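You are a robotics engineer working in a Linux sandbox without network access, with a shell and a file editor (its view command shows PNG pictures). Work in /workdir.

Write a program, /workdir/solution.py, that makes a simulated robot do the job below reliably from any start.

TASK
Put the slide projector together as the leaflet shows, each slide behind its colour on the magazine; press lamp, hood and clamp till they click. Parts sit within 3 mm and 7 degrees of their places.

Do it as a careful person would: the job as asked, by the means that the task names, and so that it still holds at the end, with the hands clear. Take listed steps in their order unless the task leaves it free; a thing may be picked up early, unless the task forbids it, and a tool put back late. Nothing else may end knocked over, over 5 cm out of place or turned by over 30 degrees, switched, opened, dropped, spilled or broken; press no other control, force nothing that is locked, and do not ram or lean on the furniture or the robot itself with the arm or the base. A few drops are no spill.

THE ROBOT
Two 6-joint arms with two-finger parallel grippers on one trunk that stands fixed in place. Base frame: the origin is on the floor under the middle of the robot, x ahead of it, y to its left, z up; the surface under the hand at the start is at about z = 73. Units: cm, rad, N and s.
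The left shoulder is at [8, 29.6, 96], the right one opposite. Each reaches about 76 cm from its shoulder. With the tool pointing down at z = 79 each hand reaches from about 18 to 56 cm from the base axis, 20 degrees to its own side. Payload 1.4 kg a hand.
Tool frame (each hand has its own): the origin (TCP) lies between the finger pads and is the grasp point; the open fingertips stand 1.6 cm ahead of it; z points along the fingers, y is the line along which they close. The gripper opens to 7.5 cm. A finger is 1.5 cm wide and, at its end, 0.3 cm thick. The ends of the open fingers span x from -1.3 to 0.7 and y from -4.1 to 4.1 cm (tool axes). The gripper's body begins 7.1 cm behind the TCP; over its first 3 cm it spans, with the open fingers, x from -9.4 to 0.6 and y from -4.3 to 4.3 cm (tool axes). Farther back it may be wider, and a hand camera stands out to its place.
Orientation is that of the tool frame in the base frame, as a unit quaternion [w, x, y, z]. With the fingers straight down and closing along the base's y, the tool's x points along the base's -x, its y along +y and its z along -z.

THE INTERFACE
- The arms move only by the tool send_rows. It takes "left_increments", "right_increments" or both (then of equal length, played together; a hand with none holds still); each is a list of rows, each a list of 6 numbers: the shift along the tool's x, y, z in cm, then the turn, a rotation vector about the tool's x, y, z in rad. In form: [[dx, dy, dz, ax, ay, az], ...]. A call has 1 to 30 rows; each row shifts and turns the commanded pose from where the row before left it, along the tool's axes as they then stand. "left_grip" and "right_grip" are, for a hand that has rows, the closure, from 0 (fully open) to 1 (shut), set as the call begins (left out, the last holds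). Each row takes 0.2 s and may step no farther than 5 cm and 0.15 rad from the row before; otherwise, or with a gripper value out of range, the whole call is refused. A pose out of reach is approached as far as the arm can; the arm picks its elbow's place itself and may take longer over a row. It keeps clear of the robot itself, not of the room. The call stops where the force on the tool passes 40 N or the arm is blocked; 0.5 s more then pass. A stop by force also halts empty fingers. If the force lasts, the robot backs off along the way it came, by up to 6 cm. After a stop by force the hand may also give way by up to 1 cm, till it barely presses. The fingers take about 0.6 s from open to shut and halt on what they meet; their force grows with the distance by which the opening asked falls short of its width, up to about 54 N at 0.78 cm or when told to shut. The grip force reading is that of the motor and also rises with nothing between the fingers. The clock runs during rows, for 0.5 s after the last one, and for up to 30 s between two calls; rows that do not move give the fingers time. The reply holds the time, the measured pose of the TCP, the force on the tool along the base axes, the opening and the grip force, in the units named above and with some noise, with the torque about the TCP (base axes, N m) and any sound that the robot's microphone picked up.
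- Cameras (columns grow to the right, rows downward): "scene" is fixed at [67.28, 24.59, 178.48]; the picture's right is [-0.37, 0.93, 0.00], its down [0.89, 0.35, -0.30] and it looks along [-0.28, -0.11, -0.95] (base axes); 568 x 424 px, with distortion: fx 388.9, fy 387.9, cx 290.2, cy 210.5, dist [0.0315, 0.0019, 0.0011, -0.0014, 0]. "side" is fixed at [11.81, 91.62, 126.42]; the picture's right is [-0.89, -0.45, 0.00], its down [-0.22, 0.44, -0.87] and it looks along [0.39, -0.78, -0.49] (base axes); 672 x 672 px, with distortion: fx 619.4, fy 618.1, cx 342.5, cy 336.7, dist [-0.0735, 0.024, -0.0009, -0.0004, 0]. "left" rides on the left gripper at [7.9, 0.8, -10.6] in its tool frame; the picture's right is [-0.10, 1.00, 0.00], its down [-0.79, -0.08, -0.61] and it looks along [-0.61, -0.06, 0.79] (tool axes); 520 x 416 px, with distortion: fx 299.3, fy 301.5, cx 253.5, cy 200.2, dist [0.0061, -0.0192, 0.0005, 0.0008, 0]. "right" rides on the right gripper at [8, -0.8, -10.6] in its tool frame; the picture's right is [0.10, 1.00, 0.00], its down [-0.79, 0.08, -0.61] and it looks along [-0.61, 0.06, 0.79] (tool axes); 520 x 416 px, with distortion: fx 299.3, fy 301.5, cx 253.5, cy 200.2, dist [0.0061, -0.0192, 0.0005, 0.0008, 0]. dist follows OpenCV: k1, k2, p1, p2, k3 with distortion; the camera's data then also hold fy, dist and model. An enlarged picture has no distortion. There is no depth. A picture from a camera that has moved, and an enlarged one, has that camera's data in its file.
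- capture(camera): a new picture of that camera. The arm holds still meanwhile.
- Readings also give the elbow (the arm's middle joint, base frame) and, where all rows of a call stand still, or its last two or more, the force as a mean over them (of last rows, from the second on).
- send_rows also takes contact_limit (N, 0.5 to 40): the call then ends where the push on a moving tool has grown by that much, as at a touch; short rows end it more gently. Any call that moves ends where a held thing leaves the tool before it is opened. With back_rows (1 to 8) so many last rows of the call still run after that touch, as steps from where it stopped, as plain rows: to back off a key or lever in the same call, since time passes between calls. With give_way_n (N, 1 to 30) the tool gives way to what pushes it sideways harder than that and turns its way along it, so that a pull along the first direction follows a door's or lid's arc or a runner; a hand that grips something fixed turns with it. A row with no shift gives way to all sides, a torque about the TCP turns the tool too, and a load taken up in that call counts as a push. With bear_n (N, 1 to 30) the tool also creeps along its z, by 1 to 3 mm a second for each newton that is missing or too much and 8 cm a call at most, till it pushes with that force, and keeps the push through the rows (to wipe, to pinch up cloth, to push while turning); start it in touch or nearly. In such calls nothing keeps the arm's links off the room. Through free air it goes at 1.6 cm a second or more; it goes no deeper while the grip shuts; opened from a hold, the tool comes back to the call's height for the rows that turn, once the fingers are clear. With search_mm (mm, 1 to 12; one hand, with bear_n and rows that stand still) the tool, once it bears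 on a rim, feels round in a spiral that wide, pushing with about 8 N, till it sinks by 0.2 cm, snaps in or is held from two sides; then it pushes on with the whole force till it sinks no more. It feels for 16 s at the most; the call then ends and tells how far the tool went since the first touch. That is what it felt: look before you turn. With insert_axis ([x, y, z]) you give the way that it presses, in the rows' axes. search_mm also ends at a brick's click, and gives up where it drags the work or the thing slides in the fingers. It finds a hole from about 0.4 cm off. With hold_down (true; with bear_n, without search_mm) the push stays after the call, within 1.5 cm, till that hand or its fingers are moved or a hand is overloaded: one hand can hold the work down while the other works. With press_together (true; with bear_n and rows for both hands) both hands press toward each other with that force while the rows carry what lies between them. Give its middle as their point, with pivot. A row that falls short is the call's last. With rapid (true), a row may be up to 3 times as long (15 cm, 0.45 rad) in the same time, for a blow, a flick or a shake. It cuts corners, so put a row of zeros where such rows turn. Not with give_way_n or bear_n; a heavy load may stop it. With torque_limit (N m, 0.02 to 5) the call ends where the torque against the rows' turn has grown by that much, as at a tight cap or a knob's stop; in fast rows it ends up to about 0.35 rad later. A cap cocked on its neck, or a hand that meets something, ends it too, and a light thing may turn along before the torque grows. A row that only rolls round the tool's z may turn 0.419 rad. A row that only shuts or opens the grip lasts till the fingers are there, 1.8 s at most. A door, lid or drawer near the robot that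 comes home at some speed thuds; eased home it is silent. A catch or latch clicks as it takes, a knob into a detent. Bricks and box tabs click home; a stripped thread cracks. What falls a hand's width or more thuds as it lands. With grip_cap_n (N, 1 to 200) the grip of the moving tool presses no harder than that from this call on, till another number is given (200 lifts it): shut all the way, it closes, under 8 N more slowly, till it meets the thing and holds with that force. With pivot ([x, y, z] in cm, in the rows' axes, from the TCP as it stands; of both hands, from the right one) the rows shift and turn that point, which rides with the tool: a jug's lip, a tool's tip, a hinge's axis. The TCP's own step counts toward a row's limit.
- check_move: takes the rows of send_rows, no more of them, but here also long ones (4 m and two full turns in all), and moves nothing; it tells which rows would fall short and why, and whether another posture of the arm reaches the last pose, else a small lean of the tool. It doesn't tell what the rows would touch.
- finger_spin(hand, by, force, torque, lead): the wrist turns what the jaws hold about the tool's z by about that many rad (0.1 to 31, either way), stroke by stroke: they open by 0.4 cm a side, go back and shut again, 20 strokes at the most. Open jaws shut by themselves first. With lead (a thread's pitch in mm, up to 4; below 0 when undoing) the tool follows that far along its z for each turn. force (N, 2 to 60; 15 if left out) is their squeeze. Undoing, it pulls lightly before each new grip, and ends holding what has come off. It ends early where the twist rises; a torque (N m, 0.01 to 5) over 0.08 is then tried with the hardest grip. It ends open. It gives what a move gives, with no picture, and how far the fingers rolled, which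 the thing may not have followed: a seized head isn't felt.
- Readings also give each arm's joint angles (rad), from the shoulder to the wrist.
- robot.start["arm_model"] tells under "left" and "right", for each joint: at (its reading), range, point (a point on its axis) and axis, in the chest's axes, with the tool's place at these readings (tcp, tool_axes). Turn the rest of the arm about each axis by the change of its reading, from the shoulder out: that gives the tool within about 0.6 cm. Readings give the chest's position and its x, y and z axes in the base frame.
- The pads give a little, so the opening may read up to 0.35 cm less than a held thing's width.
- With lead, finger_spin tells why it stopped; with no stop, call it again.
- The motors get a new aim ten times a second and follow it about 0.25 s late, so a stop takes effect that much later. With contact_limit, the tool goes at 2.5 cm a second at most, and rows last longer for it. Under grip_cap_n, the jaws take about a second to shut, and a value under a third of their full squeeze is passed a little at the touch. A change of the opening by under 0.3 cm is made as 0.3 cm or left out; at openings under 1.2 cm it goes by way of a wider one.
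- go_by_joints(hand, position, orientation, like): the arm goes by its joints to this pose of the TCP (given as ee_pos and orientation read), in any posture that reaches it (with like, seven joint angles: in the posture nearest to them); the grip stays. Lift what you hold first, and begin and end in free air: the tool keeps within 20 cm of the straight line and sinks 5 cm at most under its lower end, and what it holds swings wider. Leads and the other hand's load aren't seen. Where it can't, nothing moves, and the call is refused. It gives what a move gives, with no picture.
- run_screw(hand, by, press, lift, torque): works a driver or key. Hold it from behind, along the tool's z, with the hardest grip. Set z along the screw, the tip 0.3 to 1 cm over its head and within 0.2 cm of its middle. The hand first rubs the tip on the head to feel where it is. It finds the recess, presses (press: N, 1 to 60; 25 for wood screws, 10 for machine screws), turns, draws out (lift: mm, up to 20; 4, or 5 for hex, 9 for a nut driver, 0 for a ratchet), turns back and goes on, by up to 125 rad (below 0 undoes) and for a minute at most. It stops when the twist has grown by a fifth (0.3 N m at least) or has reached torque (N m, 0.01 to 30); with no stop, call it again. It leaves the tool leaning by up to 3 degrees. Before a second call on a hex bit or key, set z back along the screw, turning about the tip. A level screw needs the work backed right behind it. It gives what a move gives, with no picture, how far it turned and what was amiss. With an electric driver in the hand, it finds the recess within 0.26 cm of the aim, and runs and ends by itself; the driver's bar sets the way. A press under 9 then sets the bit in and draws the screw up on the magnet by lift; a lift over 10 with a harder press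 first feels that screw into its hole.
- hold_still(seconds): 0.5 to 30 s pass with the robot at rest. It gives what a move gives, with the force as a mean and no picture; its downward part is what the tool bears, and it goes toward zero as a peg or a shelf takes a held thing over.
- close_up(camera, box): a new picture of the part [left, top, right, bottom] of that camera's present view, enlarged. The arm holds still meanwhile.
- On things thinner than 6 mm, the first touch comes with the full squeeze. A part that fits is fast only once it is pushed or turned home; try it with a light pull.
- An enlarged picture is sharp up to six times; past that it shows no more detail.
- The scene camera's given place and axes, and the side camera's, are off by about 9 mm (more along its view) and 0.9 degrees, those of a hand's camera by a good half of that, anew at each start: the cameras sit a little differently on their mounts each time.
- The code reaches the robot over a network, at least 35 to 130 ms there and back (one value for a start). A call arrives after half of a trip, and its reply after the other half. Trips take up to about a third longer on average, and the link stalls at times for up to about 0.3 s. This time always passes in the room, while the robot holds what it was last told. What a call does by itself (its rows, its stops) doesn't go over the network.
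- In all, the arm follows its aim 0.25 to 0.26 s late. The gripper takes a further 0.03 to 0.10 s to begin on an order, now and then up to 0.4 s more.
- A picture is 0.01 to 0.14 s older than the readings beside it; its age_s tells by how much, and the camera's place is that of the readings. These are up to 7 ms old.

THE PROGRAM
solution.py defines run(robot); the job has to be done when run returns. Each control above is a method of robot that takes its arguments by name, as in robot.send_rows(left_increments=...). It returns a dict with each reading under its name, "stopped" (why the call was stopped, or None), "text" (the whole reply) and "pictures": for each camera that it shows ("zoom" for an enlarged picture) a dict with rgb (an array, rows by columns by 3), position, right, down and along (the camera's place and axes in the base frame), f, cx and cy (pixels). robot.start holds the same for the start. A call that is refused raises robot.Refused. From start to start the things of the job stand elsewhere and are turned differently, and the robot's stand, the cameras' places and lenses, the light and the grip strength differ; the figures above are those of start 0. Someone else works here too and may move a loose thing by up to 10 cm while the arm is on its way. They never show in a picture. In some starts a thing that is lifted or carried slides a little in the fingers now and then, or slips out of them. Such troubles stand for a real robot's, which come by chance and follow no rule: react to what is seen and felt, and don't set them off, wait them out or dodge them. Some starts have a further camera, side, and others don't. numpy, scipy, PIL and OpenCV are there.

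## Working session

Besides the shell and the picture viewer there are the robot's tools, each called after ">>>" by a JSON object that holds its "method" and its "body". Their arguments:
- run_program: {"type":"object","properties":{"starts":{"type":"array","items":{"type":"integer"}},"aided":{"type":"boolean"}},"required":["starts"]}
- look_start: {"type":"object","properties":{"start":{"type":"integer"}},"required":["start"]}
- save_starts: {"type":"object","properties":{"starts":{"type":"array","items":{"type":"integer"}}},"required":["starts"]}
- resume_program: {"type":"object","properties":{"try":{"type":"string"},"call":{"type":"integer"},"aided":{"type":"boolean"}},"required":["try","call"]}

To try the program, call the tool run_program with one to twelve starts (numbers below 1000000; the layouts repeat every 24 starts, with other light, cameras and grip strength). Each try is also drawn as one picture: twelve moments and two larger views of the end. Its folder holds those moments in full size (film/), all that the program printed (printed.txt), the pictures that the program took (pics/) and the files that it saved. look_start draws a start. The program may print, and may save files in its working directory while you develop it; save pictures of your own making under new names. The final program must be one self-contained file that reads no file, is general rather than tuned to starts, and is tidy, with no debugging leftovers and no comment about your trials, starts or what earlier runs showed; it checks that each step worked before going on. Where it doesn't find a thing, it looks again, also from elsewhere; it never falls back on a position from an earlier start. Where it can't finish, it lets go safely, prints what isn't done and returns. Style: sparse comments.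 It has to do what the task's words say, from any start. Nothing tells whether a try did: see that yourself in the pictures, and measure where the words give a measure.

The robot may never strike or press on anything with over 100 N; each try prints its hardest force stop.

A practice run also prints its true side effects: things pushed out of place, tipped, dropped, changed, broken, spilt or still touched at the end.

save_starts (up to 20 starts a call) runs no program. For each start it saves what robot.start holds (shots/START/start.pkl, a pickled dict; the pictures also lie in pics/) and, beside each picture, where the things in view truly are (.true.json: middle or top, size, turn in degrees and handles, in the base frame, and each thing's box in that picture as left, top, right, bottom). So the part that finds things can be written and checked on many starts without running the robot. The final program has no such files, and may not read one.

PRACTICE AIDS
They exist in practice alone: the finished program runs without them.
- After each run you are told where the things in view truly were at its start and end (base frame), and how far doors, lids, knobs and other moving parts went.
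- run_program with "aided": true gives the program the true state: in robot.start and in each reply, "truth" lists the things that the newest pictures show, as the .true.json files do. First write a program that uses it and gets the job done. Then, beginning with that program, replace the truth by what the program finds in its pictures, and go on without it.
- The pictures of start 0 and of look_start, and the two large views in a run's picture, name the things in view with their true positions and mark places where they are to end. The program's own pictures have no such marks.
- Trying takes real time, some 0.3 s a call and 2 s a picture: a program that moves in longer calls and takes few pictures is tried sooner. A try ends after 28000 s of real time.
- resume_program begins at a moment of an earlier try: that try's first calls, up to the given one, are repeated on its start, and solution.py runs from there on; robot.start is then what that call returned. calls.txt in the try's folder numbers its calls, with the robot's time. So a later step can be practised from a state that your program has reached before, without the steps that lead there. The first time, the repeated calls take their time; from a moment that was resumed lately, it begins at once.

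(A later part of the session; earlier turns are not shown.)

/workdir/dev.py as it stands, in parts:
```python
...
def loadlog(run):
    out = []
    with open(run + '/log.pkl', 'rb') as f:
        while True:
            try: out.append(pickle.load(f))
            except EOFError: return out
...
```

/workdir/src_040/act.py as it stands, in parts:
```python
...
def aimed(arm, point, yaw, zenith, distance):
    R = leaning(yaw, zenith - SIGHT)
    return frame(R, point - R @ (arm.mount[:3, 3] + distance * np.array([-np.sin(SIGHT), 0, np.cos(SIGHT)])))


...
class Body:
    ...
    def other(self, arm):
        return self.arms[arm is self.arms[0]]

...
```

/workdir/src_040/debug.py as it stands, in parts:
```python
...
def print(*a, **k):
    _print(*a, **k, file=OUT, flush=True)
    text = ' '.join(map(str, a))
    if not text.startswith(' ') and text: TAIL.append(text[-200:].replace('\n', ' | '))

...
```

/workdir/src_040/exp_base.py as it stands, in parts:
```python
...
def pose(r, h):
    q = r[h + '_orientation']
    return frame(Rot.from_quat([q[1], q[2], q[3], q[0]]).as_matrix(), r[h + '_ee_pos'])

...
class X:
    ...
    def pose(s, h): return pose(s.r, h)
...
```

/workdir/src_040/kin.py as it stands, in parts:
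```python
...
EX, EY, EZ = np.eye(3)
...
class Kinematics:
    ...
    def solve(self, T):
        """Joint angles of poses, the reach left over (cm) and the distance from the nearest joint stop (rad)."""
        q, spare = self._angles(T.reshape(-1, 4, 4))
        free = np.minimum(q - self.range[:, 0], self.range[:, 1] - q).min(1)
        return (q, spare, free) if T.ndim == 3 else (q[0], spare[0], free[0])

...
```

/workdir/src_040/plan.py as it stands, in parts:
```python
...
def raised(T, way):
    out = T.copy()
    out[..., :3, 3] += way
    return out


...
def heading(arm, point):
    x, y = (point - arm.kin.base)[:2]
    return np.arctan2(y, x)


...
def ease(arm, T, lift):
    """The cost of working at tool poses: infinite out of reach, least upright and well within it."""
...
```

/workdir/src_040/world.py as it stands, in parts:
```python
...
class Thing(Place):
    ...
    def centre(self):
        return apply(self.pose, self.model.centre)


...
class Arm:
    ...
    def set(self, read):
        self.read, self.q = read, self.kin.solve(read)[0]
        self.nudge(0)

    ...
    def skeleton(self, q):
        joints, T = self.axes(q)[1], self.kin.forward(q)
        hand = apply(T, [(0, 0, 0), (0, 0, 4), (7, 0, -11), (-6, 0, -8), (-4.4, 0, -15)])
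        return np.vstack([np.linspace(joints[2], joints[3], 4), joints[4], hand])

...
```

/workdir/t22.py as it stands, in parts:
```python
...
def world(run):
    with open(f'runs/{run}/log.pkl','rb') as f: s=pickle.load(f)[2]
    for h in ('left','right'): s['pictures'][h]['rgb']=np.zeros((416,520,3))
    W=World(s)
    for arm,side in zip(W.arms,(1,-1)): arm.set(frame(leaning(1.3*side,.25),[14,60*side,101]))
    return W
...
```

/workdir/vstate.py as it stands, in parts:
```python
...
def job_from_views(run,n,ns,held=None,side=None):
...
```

```bash
cd /workdir && cat t36.py vstate.py; cat src/debug.py; ls runs | tail -25
```

```text
from lib import *
from vstate import *
import re
for run in sys.argv[1:]:
    L=open(f'runs/{run}/trace.txt').read().split('\n')
    for i,l in enumerate(L):
        if '== ' in l: part=re.search(r'== (.*) \(',l).group(1)
        if 'post_witness' in l and any(' top ' in x for x in L[i+1:i+3]):
            n=int(re.search(r'call (\d+)',l).group(1)); side='lr'.index(re.search(r'@\d+ (.)',L[i+1]).group(1)) if '@' in L[i+1] else 0
            job=job_from_views(run,n+1,globals(),part,side); worker=job.arms[side]; arm=job.other(worker); th=job.world[part]
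            point=th.centre*[1,1,0]+[0,0,81.5]; poses=[worker.pose,raised(worker.pose,(79-th.centre[2])*EZ)]
            busy=np.array([worker.skeleton(q) for q in [worker.q,*worker.solve(np.array(poses))[0]]])
            yaws=heading(arm,point)+np.radians(np.arange(-90,91,15)); ways=np.array(list(product(yaws,np.radians([40,55,64,73]),[28,38,50,58])))
            T=np.array([aimed(arm,point,*w) for w in ways]); e=ease(arm,T,0); k=np.flatnonzero(np.isfinite(e))
            room=job.room(arm,T[k],7.5); g=np.array([gap(arm.skeleton(arm.solve(P)[0]),busy) for P in T[k]])
            print(run,part,n,arm.side,point.round(0),'reach',len(k),'room',(room>SAFE).sum(),'gap',np.sort(g[room>SAFE])[::-1][:5].round(0),'hand at',worker.pose[:3,3].round(0))
# job_from_views(run, n, ns): a Job with the believed poses of the first view at or after call n (arm errors zero)
import pickle, numpy as np
from dev import loadlog
def views(run):
    out=[]
    with open(f'/workdir/runs/{run}/views.pkl','rb') as f:
        while True:
            try: out.append(pickle.load(f))
            except EOFError: return out
def job_from_views(run,n,ns,held=None,side=None):
    start=pickle.load(open(f'/workdir/runs/{run}/log.pkl','rb'))[2]
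    for c,p in start['pictures'].items(): p['rgb']=np.zeros((416,520,3) if c in('left','right') else (424,568,3),np.uint8)
    job=ns['Job'](type('R',(),{'start':start})); W=job.world
    k,_,things,arms=next(v for v in views(run) if v[0]>=n)
    for a,(T,op) in zip(W.arms,arms): a.set(T); a.aim=T; a.opening=a.width=op
    for name,T in things.items(): W.put(name,T,ns['spread'](.1,1),W.arms[side] if name==held else None)
    W.outline=pickle.load(open(f"/workdir/v/det{int(run.split('start')[1])%24}.pkl",'rb'))[1]
    return job


# ---- development only ----
import pickle, time, traceback
np.set_printoptions(precision=2, suppress=True, linewidth=200)

_print, OUT, TAIL = print, open('trace.txt', 'w'), []
def print(*a, **k):
    _print(*a, **k, file=OUT, flush=True)
    text = ' '.join(map(str, a))
    if not text.startswith(' ') and text: TAIL.append(text[-200:].replace('\n', ' | '))

class Logged:
    def __init__(self, robot):
        self.robot, self.start, self.Refused, self.n, self.last = robot, robot.start, robot.Refused, 0, robot.start
        self.add('start', {}, robot.start)
    def add(self, name, args, r):
        d = {k: v for k, v in r.items() if k != 'pictures'}
        d['pictures'] = {c: {k: v for k, v in p.items() if k != 'rgb'} for c, p in r.get('pictures', {}).items()}
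        if not REPLAY:
            with open('log.pkl', 'ab') as f:
                pickle.dump((name, args, d), f)
    def __getattr__(self, name):
        def call(**k):
            self.n += 1
            r = getattr(self.robot, name)(**k)
            self.add(name, k, r); self.last = r if 'clock' in r else self.last
            if name == 'send_rows':
                h = 'left' if 'left_increments' in k else 'right'
                extra = [l[:230] for l in r['text'].split('\n') if not l.startswith(('left_', 'right_', 'clock', 'chest', 'left joints allow', 'right joints allow'))]
                print(f"    #{self.n} t={r['clock']} {h[0]} n={len(k[h + '_increments'])} {r[h + '_ee_pos']} F{r[h + '_wrist_force']} op={r[h + '_opening']}/{r[h + '_grasp_force']}", r['stopped'] or '', *extra)
            return r
        return call

def traced(cls, name, show, after=None):
    plain = getattr(cls, name)
    def wrapper(self, *a, **k):
        text = show(self, *a, **k)
        if text: print(text)
        out = plain(self, *a, **k)
        if after: print(after(self, out, *a, **k))
        return out
    setattr(cls, name, wrapper)

_confirm = World.confirm
def confirm(self, view, camera, thing, suspect=False):
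    before, rel = thing.local, inv(camera.pose) @ thing.pose
    r = _confirm(self, view, camera, thing, suspect)
    d = difference(inv(camera.pose) @ thing.pose, rel)
    print(f"{'  *' if suspect else '   '}{thing.name[:9]}{'' if r.good else '?' if r.fair else '!!'} {r.support:.2f}/{r.count}/c{r.cost:.0f} d={np.linalg.norm(d[:3]):.2f},{np.degrees(np.linalg.norm(d[3:])):.1f}", end='\n' if suspect else ';')
    return r
World.confirm = confirm
def note_view(self, view):
    if not REPLAY:
        with open('views.pkl', 'ab') as f:
            pickle.dump((LOG.n, view.pose, {n: t.pose for n, t in self.things.items()}, [(a.pose, a.opening) for a in self.arms]), f)
_observe = World.observe
def observe(self, view, camera, focus=None):
    print(f'    @{LOG.n} {camera.parent.side[0] if camera.parent else "top"}', end='')
    r = _observe(self, view, camera, focus)
    if not focus: print()
    note_view(self, view)
    return r
World.observe = observe
_stock = World.take_stock
def take_stock(self, survey, fitted=()):
    before = {n: t.centre for n, t in self.things.items()}
    print(f'  stock @{LOG.n}')
    _stock(self, survey, fitted)
    note_view(self, survey.view)
    if not REPLAY: cv2.imwrite(f'stock{LOG.n}.jpg', survey.view.rgb[:, :, ::-1]); pickle.dump((survey.view.f, survey.view.c), open(f'stock{LOG.n}.pkl', 'wb'))
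    news = [f'{n}{t.centre.round(1)}' for n, t in self.things.items() if before and (n not in before or np.linalg.norm(before[n] - t.centre) > 1)]
    print(('' if before else ' ') + 'found', *news, 'missing', [n for n in (*SEATS, *LABELS, 'projector', 'slide tray', 'optics tray', 'leaflet') if n not in self.things])
World.take_stock = take_stock
def shown(plan):
    def wrapper(world, thing, *a):
        t = time.process_time(); m = plan(world, thing, *a)
        tilt = lambda st: np.degrees(np.arccos(-st.tool(m.a, m.g)[0][2, 2])) if hasattr(st, 'best') and np.isfinite(m.cost) else 0
        if isinstance(m, Stroke): print(f'  plan stroke {"LR"[m.a]} {m.way[-1]} F={m.force} tilt {tilt(m.first):.0f} cost={m.cost:.2f} {time.process_time() - t:.1f}s'); return m
        k = m.first.best[m.a, m.g] if hasattr(m.first, 'best') else 0
        print(f"  {plan.__name__} {'LR'[m.a]} g={m.g} w={m.first.grasps.widths[m.g]:.2f} cost={m.cost:.2f} skew={np.degrees(m.first.skews[k]):.0f} tilts {tilt(m.first):.0f}>{tilt(m.second):.0f}", '' if not a or m.second is a[0] else f'via {m.second.poses[0][:3, 3]} up {m.second.poses[0][2, :3]}', f'{time.process_time() - t:.1f}s')
        return m
    return wrapper
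plan_pick, plan_place, plan_haul = map(shown, (plan_pick, plan_place, plan_haul))
for _n in ('approach', 'close_on', 'open_and_leave', 'post_witness', 'set_in', 'search', 'finish'):
    traced(Job, _n, lambda self, *a, _n=_n, **k: f'  {_n} (call {LOG.n})')
traced(Job, 'shove', lambda self, t, m: f'shove {t.name} F={m.force} {t.centre.round(1)} to {m.second.centre.round(1)} by {np.degrees(difference(m.second.pose, t.pose)[5]):.0f}')
traced(Job, 'press', lambda self, *a: '  press', lambda self, out, t, c: f'  clicked {out}' if out else f'no click {t.name}')
traced(Job, 'in_seat', lambda self, *a: '', lambda self, out, t, p=0: f'  in_seat {out} {self.misfit(t)} {(inv(self.world[self.seats[t.name].holder].pose) @ t.pose)[:3, 3]}')
traced(Job, 'read_labels', lambda self: '  labels', lambda self, out: f'  labels {list(self.seats)[9:]}')
traced(Job, 'fit_part', lambda self, name: f' == {name} (call {LOG.n}, t={LOG.last["clock"]})')
_feel = Body.feel
def feel(self, arm, T):
    _feel(self, arm, T)
    if self.load(arm): print('    feel left', (arm.pose - T)[:3, 3])
Body.feel = feel
_bear = Body.bear
def bear(self, arm, T, force, *a):
    _bear(self, arm, T, force, *a)
    print('    bear', (arm.pose - T)[:3, 3], np.degrees(difference(arm.pose, T)[3:]).round(1))
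Body.bear = bear

_run, REPLAY = run, False
def run(robot):
    global LOG
    LOG = Logged(robot)
    try:
        _run(LOG)
    except Exception:
        print(traceback.format_exc())
    print(f'cpu {time.process_time():.0f} calls {LOG.n}')
    OUT.close()
    _print(*TAIL[:-3][:8], *TAIL[-3:], sep='\n')
034_start110
035_start70
036_start118
037_start118
038_start118
039_start121
039_start123
039_start125
039_start131
039_start134
039_start136
039_start138
039_start140
039_start142
039_start143
040_start145
040_start148
040_start149
040_start157
040_start158
040_start160
040_start162
040_start165
040_start166
040_start167
```

```bash
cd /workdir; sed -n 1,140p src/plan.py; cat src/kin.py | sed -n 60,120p
```

```text
DOWN = np.diag([-1.0, 1, -1])


def hand_points():
    """Points on the hand: place at zero opening, the side of the finger they move with, and the room they need."""
    out = []
    for z in [*np.arange(1.55, -3, -0.38), *np.arange(-3.5, -7, -0.9)]:
        back, thick = np.interp(-z, [-1.55, 5.3], [-0.6, -9.4]), np.interp(-z, [-1.55, 1.1, 5.3], [0.3, 0.8, 2.4])
        for x in np.linspace(0.7, back, int((0.7 - back) / (0.4 if z > -3 else 1.0)) + 2):
            room = 0.13 + 0.06 * max(-z, 0)
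            out += [(x, s * y, z, s, room) for s in SIGNS for y in (max(-0.03 * z, 0), thick)]
    out += [(x, y, z, 0, 0.7) for x in np.linspace(-9.4, 0.7, 6) for y in np.linspace(-4.3, 4.3, 6) for z in (-7.1, -9)]
    out += [(x - 4.4, y, z, 0, 0.9) for z, r in ((-11, 3.2), (-13.5, 3.2), (-16, 4), (-18.5, 4.2), (-21, 4.2), (-25, 4)) for x, y in circle(r, n=10)]
    out += [(x, 0, -12.4, 0, 1.2) for x in (0, 2, 4, 6)] + [(-9.3, y, -11, 0, 0.7) for y in (-1.6, 1.6)]
    out += [(8.7 + x, y, -12.1 + z, 0, 0.6) for x, z in circle(1.5, n=4) for y in (-1.8, 0, 1.8)]
    out = np.array(out)
    out = out[bunched(out[:, :3] + np.outer(out[:, 3], 9 * EY))]
    return out[:, :3], out[:, 3], out[:, 4]


HAND, FINGER_SIDE, ROOM = hand_points()
PAD = (FINGER_SIDE != 0) & (np.abs(HAND[:, 1]) < 0.06) & (HAND[:, 2] > -1.5)
HULL = HAND[ConvexHull(HAND).vertices]
TIPS = np.array([(x, y, 1.5) for x in (-0.3, 0.5) for y in (-0.1, 0.1)])
TIGHT, SWAY = 0.5 * ROOM - 0.05, 0.02 * np.maximum(-HAND[:, 2], 0)


def hand_at(opening):
    return HAND + np.outer(FINGER_SIDE * opening / 2, EY)


def clearance(T, points, room, scene, limit=0.3):
    """For each pose, the least distance from the table and from the things that its points keep beyond their room; exact up to limit."""
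    T, fill = np.float32(T).reshape(-1, 4, 4), np.minimum(np.arange(-(-len(points) // BUNCH) * BUNCH), len(points) - 1).reshape(-1, BUNCH)
    points, room = np.float32(points)[fill], np.broadcast_to(np.float32(room), len(points))[fill]
    middle = (points.min(1) + points.max(1)) / 2
    size = (np.linalg.norm(points - middle[:, None], axis=2) + room).max(1) + limit
    centres, least = middle @ T[:, :3, :3].transpose(0, 2, 1) + T[:, None, :3, 3], np.full(len(T), limit, np.float32)
    i, j = np.nonzero(centres[..., 2] < TOP + size)
    np.minimum.at(least, i, ((points[j] @ T[i, 2, :3, None])[..., 0] + T[i, 2, 3:] - TOP - room[j]).min(1))
    i, j = np.nonzero((centres[..., 2] < TOP + 14 + size) & (least > -1)[:, None])
    low, high = (centres[i, j] - size[j, None]).T.copy(), (centres[i, j] + size[j, None]).T.copy()
    for model, pose in scene:
        corners = apply(pose, model.corners)
        k = np.flatnonzero(np.all([(high[n] > corners[:, n].min()) & (low[n] < corners[:, n].max()) for n in range(3)], 0))
        if len(k):
            gaps = model.distance(apply(inv(pose), centres[i[k], j[k]]))
            k = k[(gaps < size[j[k]] + 0.1) & (least[i[k]] > -0.1)]
            local = np.float32(inv(pose)) @ T[i[k]]
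            P = points[j[k]] @ local[:, :3, :3].transpose(0, 2, 1) + local[:, None, :3, 3]
            np.minimum.at(least, i[k], (model.distance(P) - room[j[k]]).min(1))
    return least


def raised(T, way):
    out = T.copy()
    out[..., :3, 3] += way
    return out


def leaning(yaw, tilt=0.0):
    """Fingers pointing down, then leant toward a heading, with the camera behind them."""
    return rot(EZ, yaw) @ rot(EY, -tilt) @ DOWN


def heading(arm, point):
    x, y = (point - arm.kin.base)[:2]
    return np.arctan2(y, x)


def reach_to(arm, point):
    return np.linalg.norm((point - arm.kin.base)[..., :2], axis=-1)


def on_tips(point, yaws, tilts, rolls):
    """Tool poses whose shut fingertips rest on a point."""
    turns = [leaning(yaw, tilt) @ rot(EZ, roll) for yaw, tilt, roll in product(yaws, np.radians(tilts), np.radians(rolls))]
    return np.array([frame(R, point - R @ np.average(TIPS, 0, np.exp(-TIPS @ R[2] / 0.1))) for R in turns])


def way_out(T):
    """The direction in which open fingers leave a part: between straight up and straight back."""
    y, z = T[..., :3, 1], T[..., :3, 2]
    return unit(EZ - y * y[..., 2:] - z)


class Grasps:
    """The ways of holding one kind of part: tool poses in the part's frame, with width and cost."""

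    def __init__(self, poses, widths, costs):
        self.poses, self.widths, self.costs = map(np.array, (poses, widths, costs))

    @classmethod
    def around(cls, model, families):
        """Each family is a closing axis, a width, points on the part, spots on the pads that meet them, and a cost."""
        poses, widths, costs = [], [], []
        for axis, width, anchors, spots, cost in families:
            first = np.cross(axis, EZ if abs(axis[2]) < 0.5 else EX)
            zs = [rot(axis, a) @ first for a in np.radians(np.arange(0, 360, 7.5))]
            R = np.array([np.column_stack([np.cross(s * axis, z), s * axis, z]) for z in zs for s in SIGNS])
            for x, z, least, dearer in spots:
                T = np.array([frame(r, anchor - r @ [x, 0, z]) for anchor in anchors for r in R])
                gaps = model.distance(hand_at(width + 0.3) @ T[:, :3, :3].transpose(0, 2, 1) + T[:, None, :3, 3])
                touch = np.minimum(*[(gaps[:, PAD & (FINGER_SIDE == s)] < 0.28).sum(1) for s in SIGNS])
                good = ((gaps - np.where(FINGER_SIDE, 0.05, ROOM)).min(1) > 0) & (touch >= least)
                lever = np.linalg.norm(np.cross(T[:, :3, 3] + z * T[:, :3, 2] - model.centre, axis)[:, :2], axis=1)
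                poses.append(T[good])
                widths.append(np.full(good.sum(), width))
                costs.append((cost + dearer + 2.0 / np.maximum(touch, 1) + 0.04 * lever)[good])
        return cls(*map(np.concatenate, (poses, widths, costs)))


FULL, TIP, CORNERS = [(-0.2, 0.75, 5, 0)], [(0.05, 1.1, 3, 0.4)], [(0.55, 1.4, 1, 0.6), (-0.45, 1.4, 1, 0.6)]


def plate_grasps(thickness, inset, edge_cost):
    ring = [(0, y, z) for y in (-inset, 0, inset) for z in (-inset, 0, inset) if y or z]
    along, spots = (-1.6, -0.8, 0, 0.8, 1.6), FULL + TIP + CORNERS
    return [(EX, thickness, ring, FULL, 0), (EY, 5.0, [(0, 0, v) for v in along], spots, edge_cost), (EZ, 5.0, [(0, v, 0) for v in along], spots, edge_cost)]


def spins(axis, count):
    return [turn(axis, 2 * np.pi * k / count) for k in range(count)]


FAMILIES = {
    'lamp': [(EY, 2.2, [(0, 0, z) for z in (2.6, 3.2, 3.8, 4.5)], FULL + TIP, 0), (EZ, 6.0, [(0, 0, 3.0)], FULL + TIP, 1.0)],
    'mirror': plate_grasps(0.6, 1.6, 0.6), 'filter': plate_grasps(0.4, 1.6, 0.6), 'condenser': plate_grasps(0.78, 2.0, 0),
    **{c: plate_grasps(0.3, 1.65, 1.5) for c in LABELS},
    'hood': [(EY, 2.9, [(x, 0, z) for x in (-4.1, -3, -1.8, -0.5, 1, 2.2) for z in (7.7, 8.05)], FULL + TIP, 0)],
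    'lens': [(EY, 3.82, [(x, 0, 0) for x in (-1.6, -1, -0.5, 0, 0.4)], FULL + TIP, 0), (EY, 4.36, [(2.7, 0, 0)], FULL + TIP, 0.7),
             (EY, 4.3, [(3.3, 0, 0), (-3.2, 0, 0)], FULL + TIP, 1.5)],
    'clamp': [(EY, 5.38, [(x, 0, z) for x in (-0.6, 0, 0.6) for z in (0.9, 1.6, 2.3, 3.1)], FULL, 0),
              *[(EY, 0.7, [(x, s * 2.34, z) for x in (-0.6, 0.6) for z in (0.9, 1.7)], FULL + TIP, 1) for s in SIGNS],
              (EZ, 0.64, [(x, y, 3.45) for x in (-0.6, 0.6) for y in (-1, 0, 1)], FULL + TIP, 1),
              (EZ, 3.77, [(x, s * 2.34, 1.885) for x in (-0.5, 0.5) for s in SIGNS], FULL, 1),
              (EX, 2.46, [(0, y, 3.2) for y in (-2.2, 0, 2.2)], FULL + TIP, 0.5)],
    'magazine': [(EY, 5.67, [(x, 0, 1.7) for x in (-4, -2, 0, 2, 4)], FULL, 0), (EX, 0.32, [(-5.5, y, 1.8) for y in (-0.6, 0.6)], FULL, 1.5),
class Kinematics:
    """Closed-form model of one arm, with its sizes taken from the robot's own description."""

    def __init__(self, model, chest):
        keep = [0, 1, 3, 4, 5, 6]
        self.at = np.array(model['at'])[keep]
        self.range = np.array(model['range'])[keep]
        self.point = np.array(model['point'])[keep] + chest
        self.axis = unit(np.array(model['axis'])[keep])
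        R = Rot.from_matrix(np.array(model['tool_axes']).T).as_matrix()
        self.tool = frame(R, np.array(model['tcp']) + chest)
        P, A = self.point, self.axis
        self.base = np.array([P[0, 0], P[0, 1], P[1, 2]])
        out = np.cross(A[1], EZ)
        self.azimuth = np.arctan2(out[1], out[0])
        self.spin = np.sign(A[0, 2])
        self.r0 = (P[1] - self.base) @ out
        upper, fore = P[2] - P[1], P[3] - P[2]
        self.l1, self.l2 = np.hypot(upper @ out, upper[2]), np.hypot(fore @ out, fore[2])
        link = np.cross(A[4], A[3])
        link *= np.sign(link @ R[:, 2])
        self.l3 = (P[4] - P[3]) @ link
        self.wrist = apply(inv(self.tool), P[3] + self.l3 * link)
        self.zero = np.zeros(6)
        self.sign = np.array([self.spin, 1, 1, 1, np.sign(A[4] @ np.cross(link, A[1])), np.sign(A[5] @ R[:, 2])])
        self.zero = self.at - self._angles(self.tool[None])[0][0]

    def _angles(self, T):
        R, W = T[:, :3, :3], T[:, :3, 3] + T[:, :3, :3] @ self.wrist - self.base
        az = np.arctan2(W[:, 1], W[:, 0])
        out = np.stack([np.cos(az), np.sin(az), 0 * az], 1)
        side = np.cross(EZ, out)
        z = R[:, :, 2]
        pitch = np.arctan2((z * out).sum(1), z[:, 2]) % (2 * np.pi)
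        lean = np.arcsin(np.clip((z * side).sum(1), -1, 1))
        ahead = np.cos(pitch)[:, None] * out - np.sin(pitch)[:, None] * EZ
        roll = np.arctan2((np.cross(ahead, R[:, :, 0]) * z).sum(1), (ahead * R[:, :, 0]).sum(1))
        r = np.hypot(W[:, 0], W[:, 1]) - self.r0 - self.l3 * np.sin(pitch)
        h = W[:, 2] - self.l3 * np.cos(pitch)
        d = np.hypot(r, h)
        bend = np.arccos(np.clip((d * d - self.l1 ** 2 - self.l2 ** 2) / (2 * self.l1 * self.l2), -1, 1))
        first = np.arctan2(r, h) - np.arctan2(self.l2 * np.sin(bend), self.l1 + self.l2 * np.cos(bend))
        q = np.stack([az, first, bend, pitch - first - bend, lean, roll], 1) * self.sign + self.zero
        return q, self.l1 + self.l2 - d

    def solve(self, T):
        """Joint angles of poses, the reach left over (cm) and the distance from the nearest joint stop (rad)."""
        q, spare = self._angles(T.reshape(-1, 4, 4))
        free = np.minimum(q - self.range[:, 0], self.range[:, 1] - q).min(1)
        return (q, spare, free) if T.ndim == 3 else (q[0], spare[0], free[0])

    def chain(self, q):
        T, out = np.eye(4), []
        for a, p, d in zip(self.axis, self.point, np.asarray(q) - self.at):
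            R = rot(a, d)
            T = T @ frame(R, p - R @ p)
            out.append(T)
        return out

    def forward(self, q):
        return self.chain(q)[-1] @ self.tool
```

```bash
cd /workdir && export OMP_NUM_THREADS=1 OPENBLAS_NUM_THREADS=1; python t36.py 040_start165 040_start145 040_start167 039_start143 039_start134; ls runs/040_start165/ runs/040_start165/film | head -50
```

```text
040_start165 green 424 left [40.  4. 82.] reach 48 room 42 gap [21. 19. 19. 17. 17.] hand at [39.  4. 90.]
040_start165 green 441 left [39.  5. 82.] reach 48 room 43 gap [21. 19. 19. 18. 17.] hand at [40.  5. 84.]
040_start165 green 480 left [40.  5. 82.] reach 48 room 42 gap [20. 19. 18. 17. 17.] hand at [41.  5. 83.]
040_start165 green 569 left [41.  5. 82.] reach 49 room 44 gap [19. 17. 16. 16. 14.] hand at [41.  6. 89.]
040_start165 red 597 left [41.  4. 82.] reach 48 room 43 gap [20. 19. 17. 16. 16.] hand at [39.  4. 90.]
040_start165 white 624 left [41.  2. 82.] reach 47 room 42 gap [20. 19. 18. 17. 16.] hand at [41.  2. 90.]
040_start165 blue 651 left [41.  1. 82.] reach 46 room 41 gap [20. 19. 18. 17. 17.] hand at [39.  1. 90.]
040_start165 yellow 680 left [41. -0. 82.] reach 48 room 43 gap [29. 20. 19. 18. 17.] hand at [39. -0. 90.]
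040_start165 purple 707 left [40. -2. 82.] reach 49 room 44 gap [29. 20. 19. 19. 17.] hand at [39. -2. 90.]
040_start145 green 584 left [38. 15. 82.] reach 42 room 38 gap [16. 15. 14. 12. 11.] hand at [37. 15. 90.]
040_start145 white 645 left [37. 12. 82.] reach 43 room 40 gap [19. 17. 16. 15. 13.] hand at [35. 12. 90.]
040_start145 blue 675 left [37. 11. 82.] reach 43 room 40 gap [20. 18. 17. 15. 15.] hand at [35. 11. 90.]
039_start134 lamp 51 right [42.  2. 82.] reach 50 room 45 gap [18. 12. 12. 11. 11.] hand at [41.  1. 88.]
runs/040_start165/:
calls.txt
film
film.png
log.pkl
pics
printed.txt
solution.py
stock249.jpg
stock249.pkl
stock528.jpg
stock528.pkl
stock558.jpg
stock558.pkl
stock784.jpg
stock784.pkl
stock9.jpg
stock9.pkl
trace.txt
views.pkl

runs/040_start165/film:
00_0s.png
01_55s.png
02_107s.png
03_163s.png
04_264s.png
05_421s.png
06_637s.png
07_835s.png
08_1035s.png
09_1205s.png
10_1412s.png
11_1662s.png
```

```bash
cd /workdir && export OMP_NUM_THREADS=1 OPENBLAS_NUM_THREADS=1; grep -n "def ease" -A14 src/plan.py; cat > t37.py <<'E'
from lib import *
from vstate import *
run,n,part,side=sys.argv[1],int(sys.argv[2]),sys.argv[3],int(sys.argv[4])
job=job_from_views(run,n+1,globals(),part,side); worker=job.arms[side]; arm=job.other(worker); th=job.world[part]
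point=th.centre*[1,1,0]+[0,0,81.5]; poses=[worker.pose,raised(worker.pose,(79-th.centre[2])*EZ)]
busy=np.array([worker.skeleton(q) for q in [worker.q,*worker.solve(np.array(poses))[0]]])
print(worker.pose.round(2)); print(busy[0].round(0)); print(arm.kin.range)
for yaw in range(-90,91,15):
  for zen in (40,55,64,73):
    for d in (28,38,50,58):
        T=aimed(arm,point,heading(arm,point)+np.radians(yaw),np.radians(zen),d); e=ease(arm,T[None],0)[0]
        if np.isfinite(e):
            S=arm.skeleton(arm.solve(T)[0]); D=np.linalg.norm(S[:,None]-busy.reshape(-1,3),axis=-1); i,j=np.unravel_index(D.argmin(),D.shape)
            print(yaw,zen,d,'ease %.1f gap %.0f'%(e,D.min()),i,j%10,T[:3,3].round(0))
E
python t37.py 040_start165 424 green 1; grep -n "post_witness (call 424)" -B8 -A6 runs/040_start165/trace.txt | cut -c1-220
```

```text
160:def ease(arm, T, lift):
161-    """The cost of working at tool poses: infinite out of reach, least upright and well within it."""
162-    q, spare, free = arm.solve(T)
163-    cost = np.full(len(T), np.inf)
164-    k = np.flatnonzero((spare > 0.5) & (free > 0.06))
165-    for way in (lift * EZ, BACK_OFF * way_out(T[k])) if len(k) else ():
166-        _, more_spare, more_free = arm.solve(raised(T[k], way))
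167-        spare[k], free[k] = np.minimum(spare[k], more_spare + 0.3), np.minimum(free[k], more_free + 0.02)
168-    tips = T[:, :2, 3:] + T[:, :2, :3] @ np.array([arm.kin.wrist, (10, 0, -12), (0, 0, 1.5)]).T - arm.kin.base[:2, None]
169-    k = (spare > 0.5) & (free > 0.06) & (tips[:, 0, 0] > 8) & (np.linalg.norm(tips, axis=1) > [15, 13, 16]).all(1)
170-    cost[k] = (np.maximum(1.2 - spare / 3, 0) ** 2 + np.maximum(1 - free / 0.25, 0) ** 2 + 2.0 * (1 + T[:, 2, 2]) ** 2 + 0.5 * (1 + T[:, 2, 2]))[k]
171-    return cost
172-
173-
174-class Station:
[[-0.99  0.04  0.12 39.45]
 [ 0.04  1.   -0.01  4.18]
 [-0.12 -0.   -0.99 89.73]
 [ 0.    0.    0.    1.  ]]
[[ 23. -14. 111.]
 [ 29.  -8. 112.]
 [ 35.  -2. 113.]
 [ 41.   4. 114.]
 [ 45.   7. 107.]
 [ 39.   4.  90.]
 [ 40.   4.  86.]
 [ 31.   5. 100.]
 [ 44.   4.  98.]
 [ 42.   4. 105.]]
[[-2.583  3.019]
 [-1.536  2.059]
 [ 0.035  3.054]
 [-1.536  1.536]
 [ 0.035  3.107]
 [-2.059  2.059]]
-75 55 28 ease 0.5 gap 7 8 4 [43. 15. 91.]
-75 64 28 ease 0.7 gap 9 8 4 [44. 16. 90.]
-60 40 28 ease 0.2 gap 5 8 9 [40. 12. 94.]
-60 55 28 ease 0.1 gap 8 8 4 [40. 15. 91.]
-60 64 28 ease 0.2 gap 10 6 6 [41. 17. 90.]
-60 73 28 ease 0.3 gap 11 6 6 [41. 18. 87.]
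-45 40 28 ease 0.0 gap 6 8 9 [38. 12. 94.]
-45 55 28 ease 0.1 gap 10 6 5 [38. 15. 91.]
-45 55 38 ease 0.2 gap 17 8 4 [36. 23. 97.]
-45 64 28 ease 0.2 gap 10 6 6 [37. 17. 90.]
-45 64 38 ease 0.2 gap 19 6 5 [36. 26. 94.]
-45 73 28 ease 0.3 gap 11 6 6 [37. 18. 87.]
-45 73 38 ease 0.3 gap 21 6 5 [36. 27. 90.]
-30 40 28 ease 0.0 gap 6 4 3 [36. 12. 94.]
-30 55 28 ease 0.1 gap 9 8 7 [35. 14. 91.]
-30 55 38 ease 0.1 gap 16 6 7 [32. 22. 97.]
-30 64 28 ease 0.2 gap 11 6 6 [34. 16. 90.]
-30 64 38 ease 0.2 gap 17 6 7 [31. 24. 94.]
-30 73 28 ease 0.3 gap 11 6 6 [34. 17. 87.]
-30 73 38 ease 0.3 gap 19 6 7 [30. 25. 90.]
-15 40 28 ease 0.0 gap 5 4 3 [34. 10. 94.]
-15 55 28 ease 0.1 gap 7 8 7 [32. 13. 91.]
-15 64 28 ease 0.2 gap 9 8 7 [31. 14. 90.]
-15 73 28 ease 0.3 gap 11 6 7 [31. 15. 87.]
0 40 28 ease 0.0 gap 4 6 7 [33.  9. 94.]
0 40 38 ease 0.6 gap 8 6 7 [ 28.  12. 102.]
0 55 28 ease 0.1 gap 5 8 7 [30. 10. 91.]
0 64 28 ease 0.2 gap 7 8 7 [29. 11. 90.]
0 73 28 ease 0.3 gap 9 5 7 [28. 12. 87.]
15 40 28 ease 0.0 gap 3 6 7 [32.  7. 94.]
15 55 28 ease 0.1 gap 3 8 7 [29.  8. 91.]
15 55 38 ease 0.1 gap 10 6 7 [21. 11. 97.]
15 64 28 ease 0.2 gap 5 8 7 [28.  8. 90.]
15 73 28 ease 0.3 gap 7 5 7 [27.  9. 87.]
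30 40 28 ease 0.0 gap 2 6 7 [31.  4. 94.]
30 55 28 ease 0.1 gap 2 8 7 [28.  5. 91.]
30 55 38 ease 0.1 gap 9 6 7 [20.  6. 97.]
30 64 28 ease 0.2 gap 4 8 7 [27.  5. 90.]
30 73 28 ease 0.3 gap 7 5 7 [26.  5. 87.]
45 40 28 ease 0.0 gap 2 4 2 [32.  2. 94.]
45 55 28 ease 0.1 gap 3 8 7 [29.  2. 91.]
45 55 38 ease 0.2 gap 10 6 7 [21.  1. 97.]
45 64 28 ease 0.2 gap 5 8 7 [27.  2. 90.]
45 73 28 ease 0.3 gap 7 5 7 [26.  2. 87.]
60 40 28 ease 0.3 gap 2 4 2 [32.  0. 94.]
60 55 28 ease 0.1 gap 2 4 1 [30. -1. 91.]
60 64 28 ease 0.2 gap 6 4 1 [28. -1. 90.]
60 73 28 ease 0.3 gap 8 5 7 [27. -2. 87.]
584-    #418 t=877.6 r n=2 [37.85, -27.58, 79.03] F[0.3, 0.2, -0.6] op=0.26/30.9 
585-    #419 t=878.8 r n=3 [37.67, -27.55, 80.99] F[-0.1, 0.6, -0.6] op=0.26/30.6 
586-    #421 t=881.2 r n=8 [37.63, -27.6, 89.81] F[-1.6, 0.2, -0.9] op=0.26/31.0 
587-    @422 r   slide tra 0.63/440/c1 d=0.15,0.1;   projector 0.69/70/c0 d=0.04,0.1;  *green 0.50/92/c1 d=0.06,0.8
588-  plan_place R g=0 w=0.26 cost=0.00 skew=0 tilts 0>7  0.1s
589-  set_in (call 422)
590-    #423 t=886.5 l n=21 [15.34, 58.19, 101.03] F[0.3, -1.1, -1.4] op=7.48/0.1 
591-    #424 t=890.6 r n=17 [39.16, 6.04, 90.39] F[-1.5, -0.7, -1.1] op=0.26/30.6 
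592:  post_witness (call 424)
593-    @425 r   projector 0.49/471/c1 d=0.24,0.3;   magazine 0.60/900/c1 d=0.04,0.1;   hood 0.82/514/c1 d=0.01,0.1;   optics tr 0.64/78/c1 d=0.08,0.1;  *green 0.55/105/c1 d=0.02,0.3
594-    @426 top   projector 0.58/233/c0 d=0.02,0.0;   optics tr 0.83/146/c3 d=0.02,0.0;   hood 0.59/174/c0 d=0.00,0.0;   magazine? 0.35/154/c2 d=0.00,0.0;   slide tra!! 0.12/73/c0 d=0.00,0.0;  *green!! 0.00/0/c0 d=0.00,
595-    #427 t=893.0 r n=5 [39.14, 6.4, 86.12] F[0.2, -0.5, 0.4] op=0.26/30.3 
596-    #428 t=896.9 r n=16 [39.06, 6.32, 84.78] F[-0.1, -0.9, -0.2] op=0.26/29.8 
597-    @429 r   projector 0.47/462/c2 d=0.09,0.3;   magazine 0.61/900/c2 d=0.09,0.0;   hood 0.83/459/c1 d=0.03,0.0;   optics tr 0.55/55/c0 d=0.02,0.0;  *green 0.46/107/c3 d=0.79,3.5
598-    @430 top   projector 0.58/264/c0 d=0.01,0.0;   optics tr 0.81/156/c2 d=0.01,0.0;   hood 0.58/191/c0 d=0.00,0.0;   magazine!! 0.17/175/c2 d=0.00,0.0;  *green!! 0.00/0/c0 d=0.00,0.0
```

```bash
cd /workdir && export OMP_NUM_THREADS=1 OPENBLAS_NUM_THREADS=1; cat ed.py lib.py; cat > t38.py <<'E'
import re,glob,numpy as np
n=0;moved=0;F=[]
for f in sorted(glob.glob('runs/039_*/trace.txt')+glob.glob('runs/040_*/trace.txt')):
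    L=open(f).read().split('\n')
    for i,l in enumerate(L):
        if 'post_witness' in l:
            sides=[]
            for x in L[i+1:]:
                if not x.startswith('    #'): break
                sides.append(x.split()[2])
            n+=1
            if len(set(sides))>1: moved+=1; print(f,l,sides)
print(n,moved)
E
python t38.py
```

```text
def sub(path, old, new, count=1):
    s=open(path).read()
    assert old in s, (path, old[:60])
    open(path,'w').write(s.replace(old,new) if count==0 else s.replace(old,new,count))
def cut(path, a, b, new):
    s=open(path).read(); i=s.index(a); j=s.index(b,i) if b else len(s)
    open(path,'w').write(s[:i]+new+s[j:])
from dev import *
for _f in ('shape', 'models', 'see', 'find', 'world', 'plan', 'act', 'job'):
    exec(compile(open(f'/workdir/src/{_f}.py').read(), f'/workdir/src/{_f}.py', 'exec'))
def getview(path, T=None):
    p = loadpic(path); return View(p, camT(p) if T is None else T)
def draw(view, items, others=(), s=1.5, gamma=.7, flip=False, spacing=2.5, label=''):
    im = cv2.resize((255 * (view.rgb[:, :, ::-1] / 255.) ** gamma).astype(np.uint8), None, fx=s, fy=s, interpolation=cv2.INTER_CUBIC)
    for k, (m, T) in enumerate(items):
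        e = Edges(view, m, T, list(others) + [x for j, x in enumerate(items) if j != k], spacing, 6000, 1.0)
        uv = ((e.place(view, T)[1] + .5) * s - .5).round().astype(int)
        im[uv[:, 1], uv[:, 0]] = np.where(e.weight[:, None] > .5, [(0, 0, 255), (255, 0, 255), (255, 255, 0)][k % 3], (0, 255, 255))
    if flip: im = im[::-1, ::-1].copy()
    cv2.putText(im, label, (3, 12), 0, .45, (0, 255, 255), 1)
    return im
def camcov(view, T, s=1., a=3.):
    tcp = view.eye + 13 * view.pose[:3, 2]; A = carry(tcp, T[:3, 3]); return A @ spread(s, a) @ A.T
def Y(d): return turn(EZ, np.radians(d))
def rundir(s): return f'/workdir/runs/{"009" if s < 12 else "010"}_start{s}'
def mosaic(s):
    d = rundir(s) + '/pics/'
    wide = loadpic(d + '004_scene') if os.path.exists(d + '004_scene.png') else loadpic(sorted(glob.glob(d + '*_scene.png'))[1])
    tiles = [p for p in map(loadpic, sorted(glob.glob(d + '*_zoom.png'))) if p['position'][2] > 130]
    return View(stitch(wide, tiles), camT(wide))
def truth(s): return loadlog(rundir(s))[0][2]['truth']
def tpose(r,h):
    q=r[h+'_orientation']; return frame(Rot.from_quat([q[1],q[2],q[3],q[0]]).as_matrix(),r[h+'_ee_pos'])
def startof(s): return pickle.load(open(f'/workdir/shots/{s}/start.pkl','rb'))
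runs/039_start136/trace.txt   post_witness (call 101) ['l', 'r']
runs/039_start143/trace.txt   post_witness (call 243) ['l', 'r']
runs/040_start157/trace.txt   post_witness (call 50) ['l', 'r']
runs/040_start160/trace.txt   post_witness (call 209) ['l', 'r']
runs/040_start167/trace.txt   post_witness (call 251) ['l', 'r']
460 5
```

```bash
cd /workdir && grep -n "post_witness (call 50)" -B4 -A9 runs/040_start157/trace.txt | cut -c1-170; grep -n "post_witness (call 209)" -B4 -A9 runs/040_start160/trace.txt | cut -c1-170; cat > t39.py <<'E'
# forces after steady moves (n>=14 rows ending in wobble)
from lib import *
import glob
out=[]
for d in sorted(glob.glob('runs/039_*')+glob.glob('runs/040_*')):
    for i,(name,args,r) in enumerate(loadlog(d)):
        if name!='send_rows': continue
        h='left' if 'left_increments' in args else 'right'; R=np.array(args[h+'_increments'])
        if len(R)<14: continue
        m=np.linalg.norm(R[-12:,:3],axis=1); s=np.linalg.norm(R[-12:,:3].sum(0))
        if m[0]>0.1 and m[0]+m[1]>1.6*(m[8]+m[9]) and s<0.35*m.sum() and m[8]>0.05:
            out.append((d,i,*r[h+'_wrist_force']))
F=np.array([o[2:] for o in out]); n=np.linalg.norm(F,axis=1)
print(len(F),np.percentile(n,[50,90,99,99.5]))
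for o in out:
    if np.linalg.norm(o[2:])>4.0: print(o[0][5:],o[1:],end='; ')
E
python t39.py
```

```text
56-  plan_place L g=0 w=2.10 cost=4.14 skew=0 tilts 0>8 via [43.5  7.4 74.1] up [-1.  0.  0.] 1.5s
57-  set_in (call 48)
58-    #49 t=111.6 l n=30 [45.14, 10.83, 85.9] F[-2.5, 1.5, -1.5] op=2.1/27.2 
59-    #50 t=114.0 l n=9 [45.23, 9.58, 85.84] F[0.7, -0.4, -0.2] op=2.1/28.0 
60:  post_witness (call 50)
61-    #51 t=117.0 l n=12 [42.19, 32.5, 89.89] F[0.4, -0.8, 0.4] op=2.1/27.2 
62-    #52 t=120.0 r n=12 [19.99, -4.79, 98.04] F[0.9, 2.1, 0.5] op=7.5/0.0 
63-    @53 l   optics tr 0.67/373/c1 d=0.40,0.5;   projector 0.72/152/c4 d=0.32,0.4;  *lamp 0.75/48/c0 d=0.02,0.2
64-    @54 r   optics tr 0.52/509/c1 d=0.40,0.2;   condenser 0.63/193/c2 d=0.03,0.7;   hood 0.60/129/c1 d=0.03,0.1;  *lamp!! 0.00/0/c0 d=0.00,0.0
65-    #55 t=125.5 l n=22 [45.21, 9.74, 77.25] F[0.6, -0.3, 0.9] op=2.1/27.4 
66-    #56 t=129.1 l n=15 [45.17, 9.66, 76.08] F[0.0, 0.0, 0.3] op=2.1/28.2 
67-    @57 l   projector 0.61/881/c0 d=0.24,0.2;   optics tr 0.55/136/c1 d=0.05,0.2;  *lamp 0.71/149/c1 d=0.05,0.1
68-    @58 r   projector 0.62/717/c0 d=0.03,0.1;   optics tr 0.49/88/c1 d=0.04,0.0;  *lamp 0.64/112/c1 d=0.01,0.2
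69-    #59 t=132.6 l n=12 [45.2, 9.66, 75.22] F[-0.2, 0.3, 2.1] op=2.1/27.8 
284-    @208 l   projector 0.55/321/c0 d=0.06,0.1;   hood 0.78/405/c0 d=0.06,0.1;   optics tr 0.69/264/c1 d=0.04,0.1;  *filter 0.74/83/c1 d=0.05,0.3
285-  plan_place L g=0 w=0.33 cost=0.02 skew=0 tilts 0>16  0.3s
286-  set_in (call 208)
287-    #209 t=435.6 l n=13 [45.99, 0.86, 90.06] F[-2.1, 2.5, -1.4] op=0.33/25.7 
288:  post_witness (call 209)
289-    #210 t=438.9 l n=13 [41.43, 32.68, 89.74] F[-0.3, 0.2, -0.5] op=0.33/26.3 
290-    #211 t=441.2 r n=9 [27.87, -22.16, 104.36] F[-0.2, 1.4, 0.7] op=7.5/0.0 
291-    @212 l   projector 0.62/328/c1 d=0.11,0.1;   optics tr 0.70/310/c0 d=0.03,0.0;  *filter 0.59/127/c0 d=0.02,0.3
292-    @213 r   optics tr 0.56/419/c0 d=0.20,0.1;   hood 0.81/523/c0 d=0.01,0.0;  *filter!! 0.59/18/c0 d=0.00,0.0
293-    #214 t=446.6 l n=21 [46.22, 0.79, 85.63] F[2.1, -0.8, 0.3] op=0.33/26.1 
294-    #215 t=450.3 l n=16 [45.88, 0.89, 84.16] F[-0.4, 0.7, -1.1] op=0.33/26.5 
295-    @216 l   projector 0.58/775/c0 d=0.04,0.1;  *filter 0.58/103/c1 d=0.01,0.3
296-    @217 r   projector 0.61/583/c0 d=0.01,0.0;   optics tr 0.49/88/c1 d=0.03,0.0;  *filter 0.70/178/c2 d=0.05,0.2
297-    #218 t=454.2 l n=14 [46.06, 0.85, 84.5] F[2.2, -2.4, 0.8] op=0.33/26.7 
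2127 [ 1.145  2.954 19.68  21.942]
039_start121 (87, -1.3, 0.0, 18.6); 039_start121 (205, 2.1, 3.3, -1.2); 039_start121 (358, 0.3, 0.4, 16.7); 039_start121 (440, 3.9, 1.5, -1.3); 039_start123 (282, -1.6, 0.8, 17.2); 039_start123 (422, 0.8, -2.5, 17.9); 039_start125 (320, -0.6, 0.4, 17.6); 039_start125 (330, -4.2, 0.6, 1.3); 039_start125 (360, -4.3, -0.6, 0.6); 039_start125 (397, 4.2, 0.9, -1.1); 039_start125 (471, 3.1, 2.5, 0.7); 039_start131 (260, -0.5, 2.1, 18.9); 039_start131 (297, 3.4, -2.0, -0.9); 039_start131 (299, 4.3, -1.7, -1.4); 039_start134 (28, -4.2, 0.8, 0.5); 039_start134 (330, -1.6, 0.6, 17.6); 039_start134 (331, -0.4, -0.1, 23.4); 039_start134 (334, -0.4, 0.9, 24.5); 039_start134 (341, -1.6, -0.4, 26.4); 039_start134 (359, -0.5, -0.1, 19.7); 039_start134 (360, 0.3, 1.9, 21.8); 039_start134 (363, -1.0, 0.0, 27.1); 039_start134 (370, -0.8, 0.5, 26.6); 039_start134 (419, -0.1, 0.1, 19.5); 039_start134 (420, -0.1, 0.2, 20.6); 039_start134 (463, 3.2, 2.2, -1.6); 039_start134 (489, 3.7, -1.6, -1.4); 039_start134 (565, -2.3, -1.8, 19.0); 039_start136 (365, 3.9, -0.9, -1.7); 039_start136 (394, 0.6, 2.0, 20.2); 039_start138 (128, -3.8, -1.5, -0.1); 039_start138 (199, 2.5, 3.0, 1.0); 039_start138 (348, -4.5, -0.1, 0.3); 039_start138 (350, -4.4, -0.6, 0.1); 039_start138 (434, -1.2, 1.0, 18.8); 039_start138 (436, 0.4, 0.6, 22.2); 039_start138 (592, -2.9, 3.8, 0.2); 039_start138 (706, 2.3, -3.8, 0.6); 039_start140 (242, 2.4, -3.5, -0.5); 039_start140 (268, -2.5, 2.8, -2.2); 039_start140 (300, -1.5, -0.9, 18.6); 039_start140 (339, 4.9, 1.3, -1.0); 039_start140 (340, -3.6, -1.1, 1.8); 039_start140 (513, 3.4, 2.5, -0.9); 039_start140 (516, 3.1, 3.2, -0.3); 039_start142 (36, -3.7, 3.0, 0.3); 039_start142 (132, 3.9, -1.2, -0.3); 039_start142 (250, -4.9, 1.4, 0.5); 039_start142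 (295, -2.3, 0.7, 18.6); 039_start142 (305, 4.6, 1.6, -0.7); 039_start142 (325, 3.9, 2.9, 0.7); 039_start142 (434, 4.1, 0.9, -2.0); 039_start143 (33, -4.1, 1.4, -1.1); 039_start143 (64, 3.7, -1.5, 0.3); 039_start143 (85, -2.1, 2.5, 20.4); 039_start143 (104, 4.9, 0.1, 0.6); 039_start143 (211, -3.9, -1.5, -0.6); 039_start143 (258, -2.3, 0.4, 19.4); 039_start143 (279, -2.8, -2.9, -1.5); 039_start143 (322, 0.0, -0.7, 4.3); 039_start143 (323, -4.2, -1.1, 4.9); 039_start143 (464, -2.3, 3.6, 0.1); 039_start143 (492, 2.6, -3.5, -0.1); 039_start143 (539, -2.3, -4.5, -0.8); 039_start143 (652, -2.0, 3.5, -0.2); 039_start143 (775, -2.2, 3.5, 1.1); 040_start145 (418, -0.1, 1.9, 19.5); 040_start145 (485, 4.5, 0.7, 0.5); 040_start145 (496, 4.4, 0.2, -0.3); 040_start145 (543, -1.2, -0.5, 18.6); 040_start145 (588, -1.6, -4.1, -0.1); 040_start148 (97, -0.6, 1.2, 19.0); 040_start148 (253, -0.5, 1.4, 18.6); 040_start149 (327, -2.0, 1.8, 17.5); 040_start149 (329, -0.4, 2.3, 21.6); 040_start157 (100, 0.0, 0.1, 19.7); 040_start157 (268, -0.7, -0.3, 21.3); 040_start157 (435, 4.3, -1.2, 0.1); 040_start157 (447, -2.9, -3.1, 0.8); 040_start157 (506, -0.8, 3.2, 19.5); 040_start158 (30, 4.3, -0.7, -0.7); 040_start158 (86, -1.0, 0.4, 18.7); 040_start158 (354, 0.7, -0.5, 19.5); 040_start158 (403, 4.2, 0.7, -2.2); 040_start158 (507, 0.0, -1.3, 18.0); 040_start160 (112, -1.3, 0.0, 17.9); 040_start160 (274, 4.7, 2.2, -0.6); 040_start160 (338, 0.6, 0.7, 19.6); 040_start160 (340, -2.2, 1.4, 21.1); 040_start162 (227, -4.0, 0.4, 0.6); 040_start162 (262, -4.1, -1.5, 0.8); 040_start162 (335, 0.2, 1.2, 16.8); 040_start162 (388, 3.8, -1.6, -0.3); 040_start165 (299, -1.4, 2.1, 19.2); 040_start165 (465, -2.1, -1.9, 3.6); 040_start165 (499, -3.3, -2.2, 3.2); 040_start165 (500, -5.9, -0.5, 4.5); 040_start165 (501, -8.4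, -0.9, 4.4); 040_start165 (504, -8.0, -2.4, 4.7); 040_start165 (507, -9.0, -1.9, 5.6); 040_start165 (508, -9.6, -2.4, 6.9); 040_start165 (509, -9.3, -2.8, 4.7); 040_start165 (512, -11.2, -2.4, 5.5); 040_start165 (515, -17.3, -4.0, 12.4); 040_start165 (516, -19.7, -4.1, 14.7); 040_start165 (517, -25.7, -5.7, 17.5); 040_start165 (535, 1.7, -0.2, 7.3); 040_start165 (538, 4.4, 0.0, 14.2); 040_start165 (539, 7.6, -0.6, 21.0); 040_start165 (540, 9.3, -1.1, 25.1); 040_start166 (188, 4.2, 0.2, -0.4); 040_start166 (192, 4.2, 0.3, -1.5); 040_start166 (251, -3.8, 0.7, -2.7); 040_start166 (334, 4.0, 0.7, -1.3); 040_start166 (369, -1.2, 2.3, 17.4); 040_start166 (371, -0.9, 2.3, 21.9); 040_start166 (566, -3.5, -2.3, -0.6); 040_start167 (159, 3.8, -1.5, -1.3); 040_start167 (266, 0.3, 0.3, 17.5); 040_start167 (446, -4.8, 1.2, -0.7); 040_start167 (464, -4.5, 1.7, 0.4); 
```

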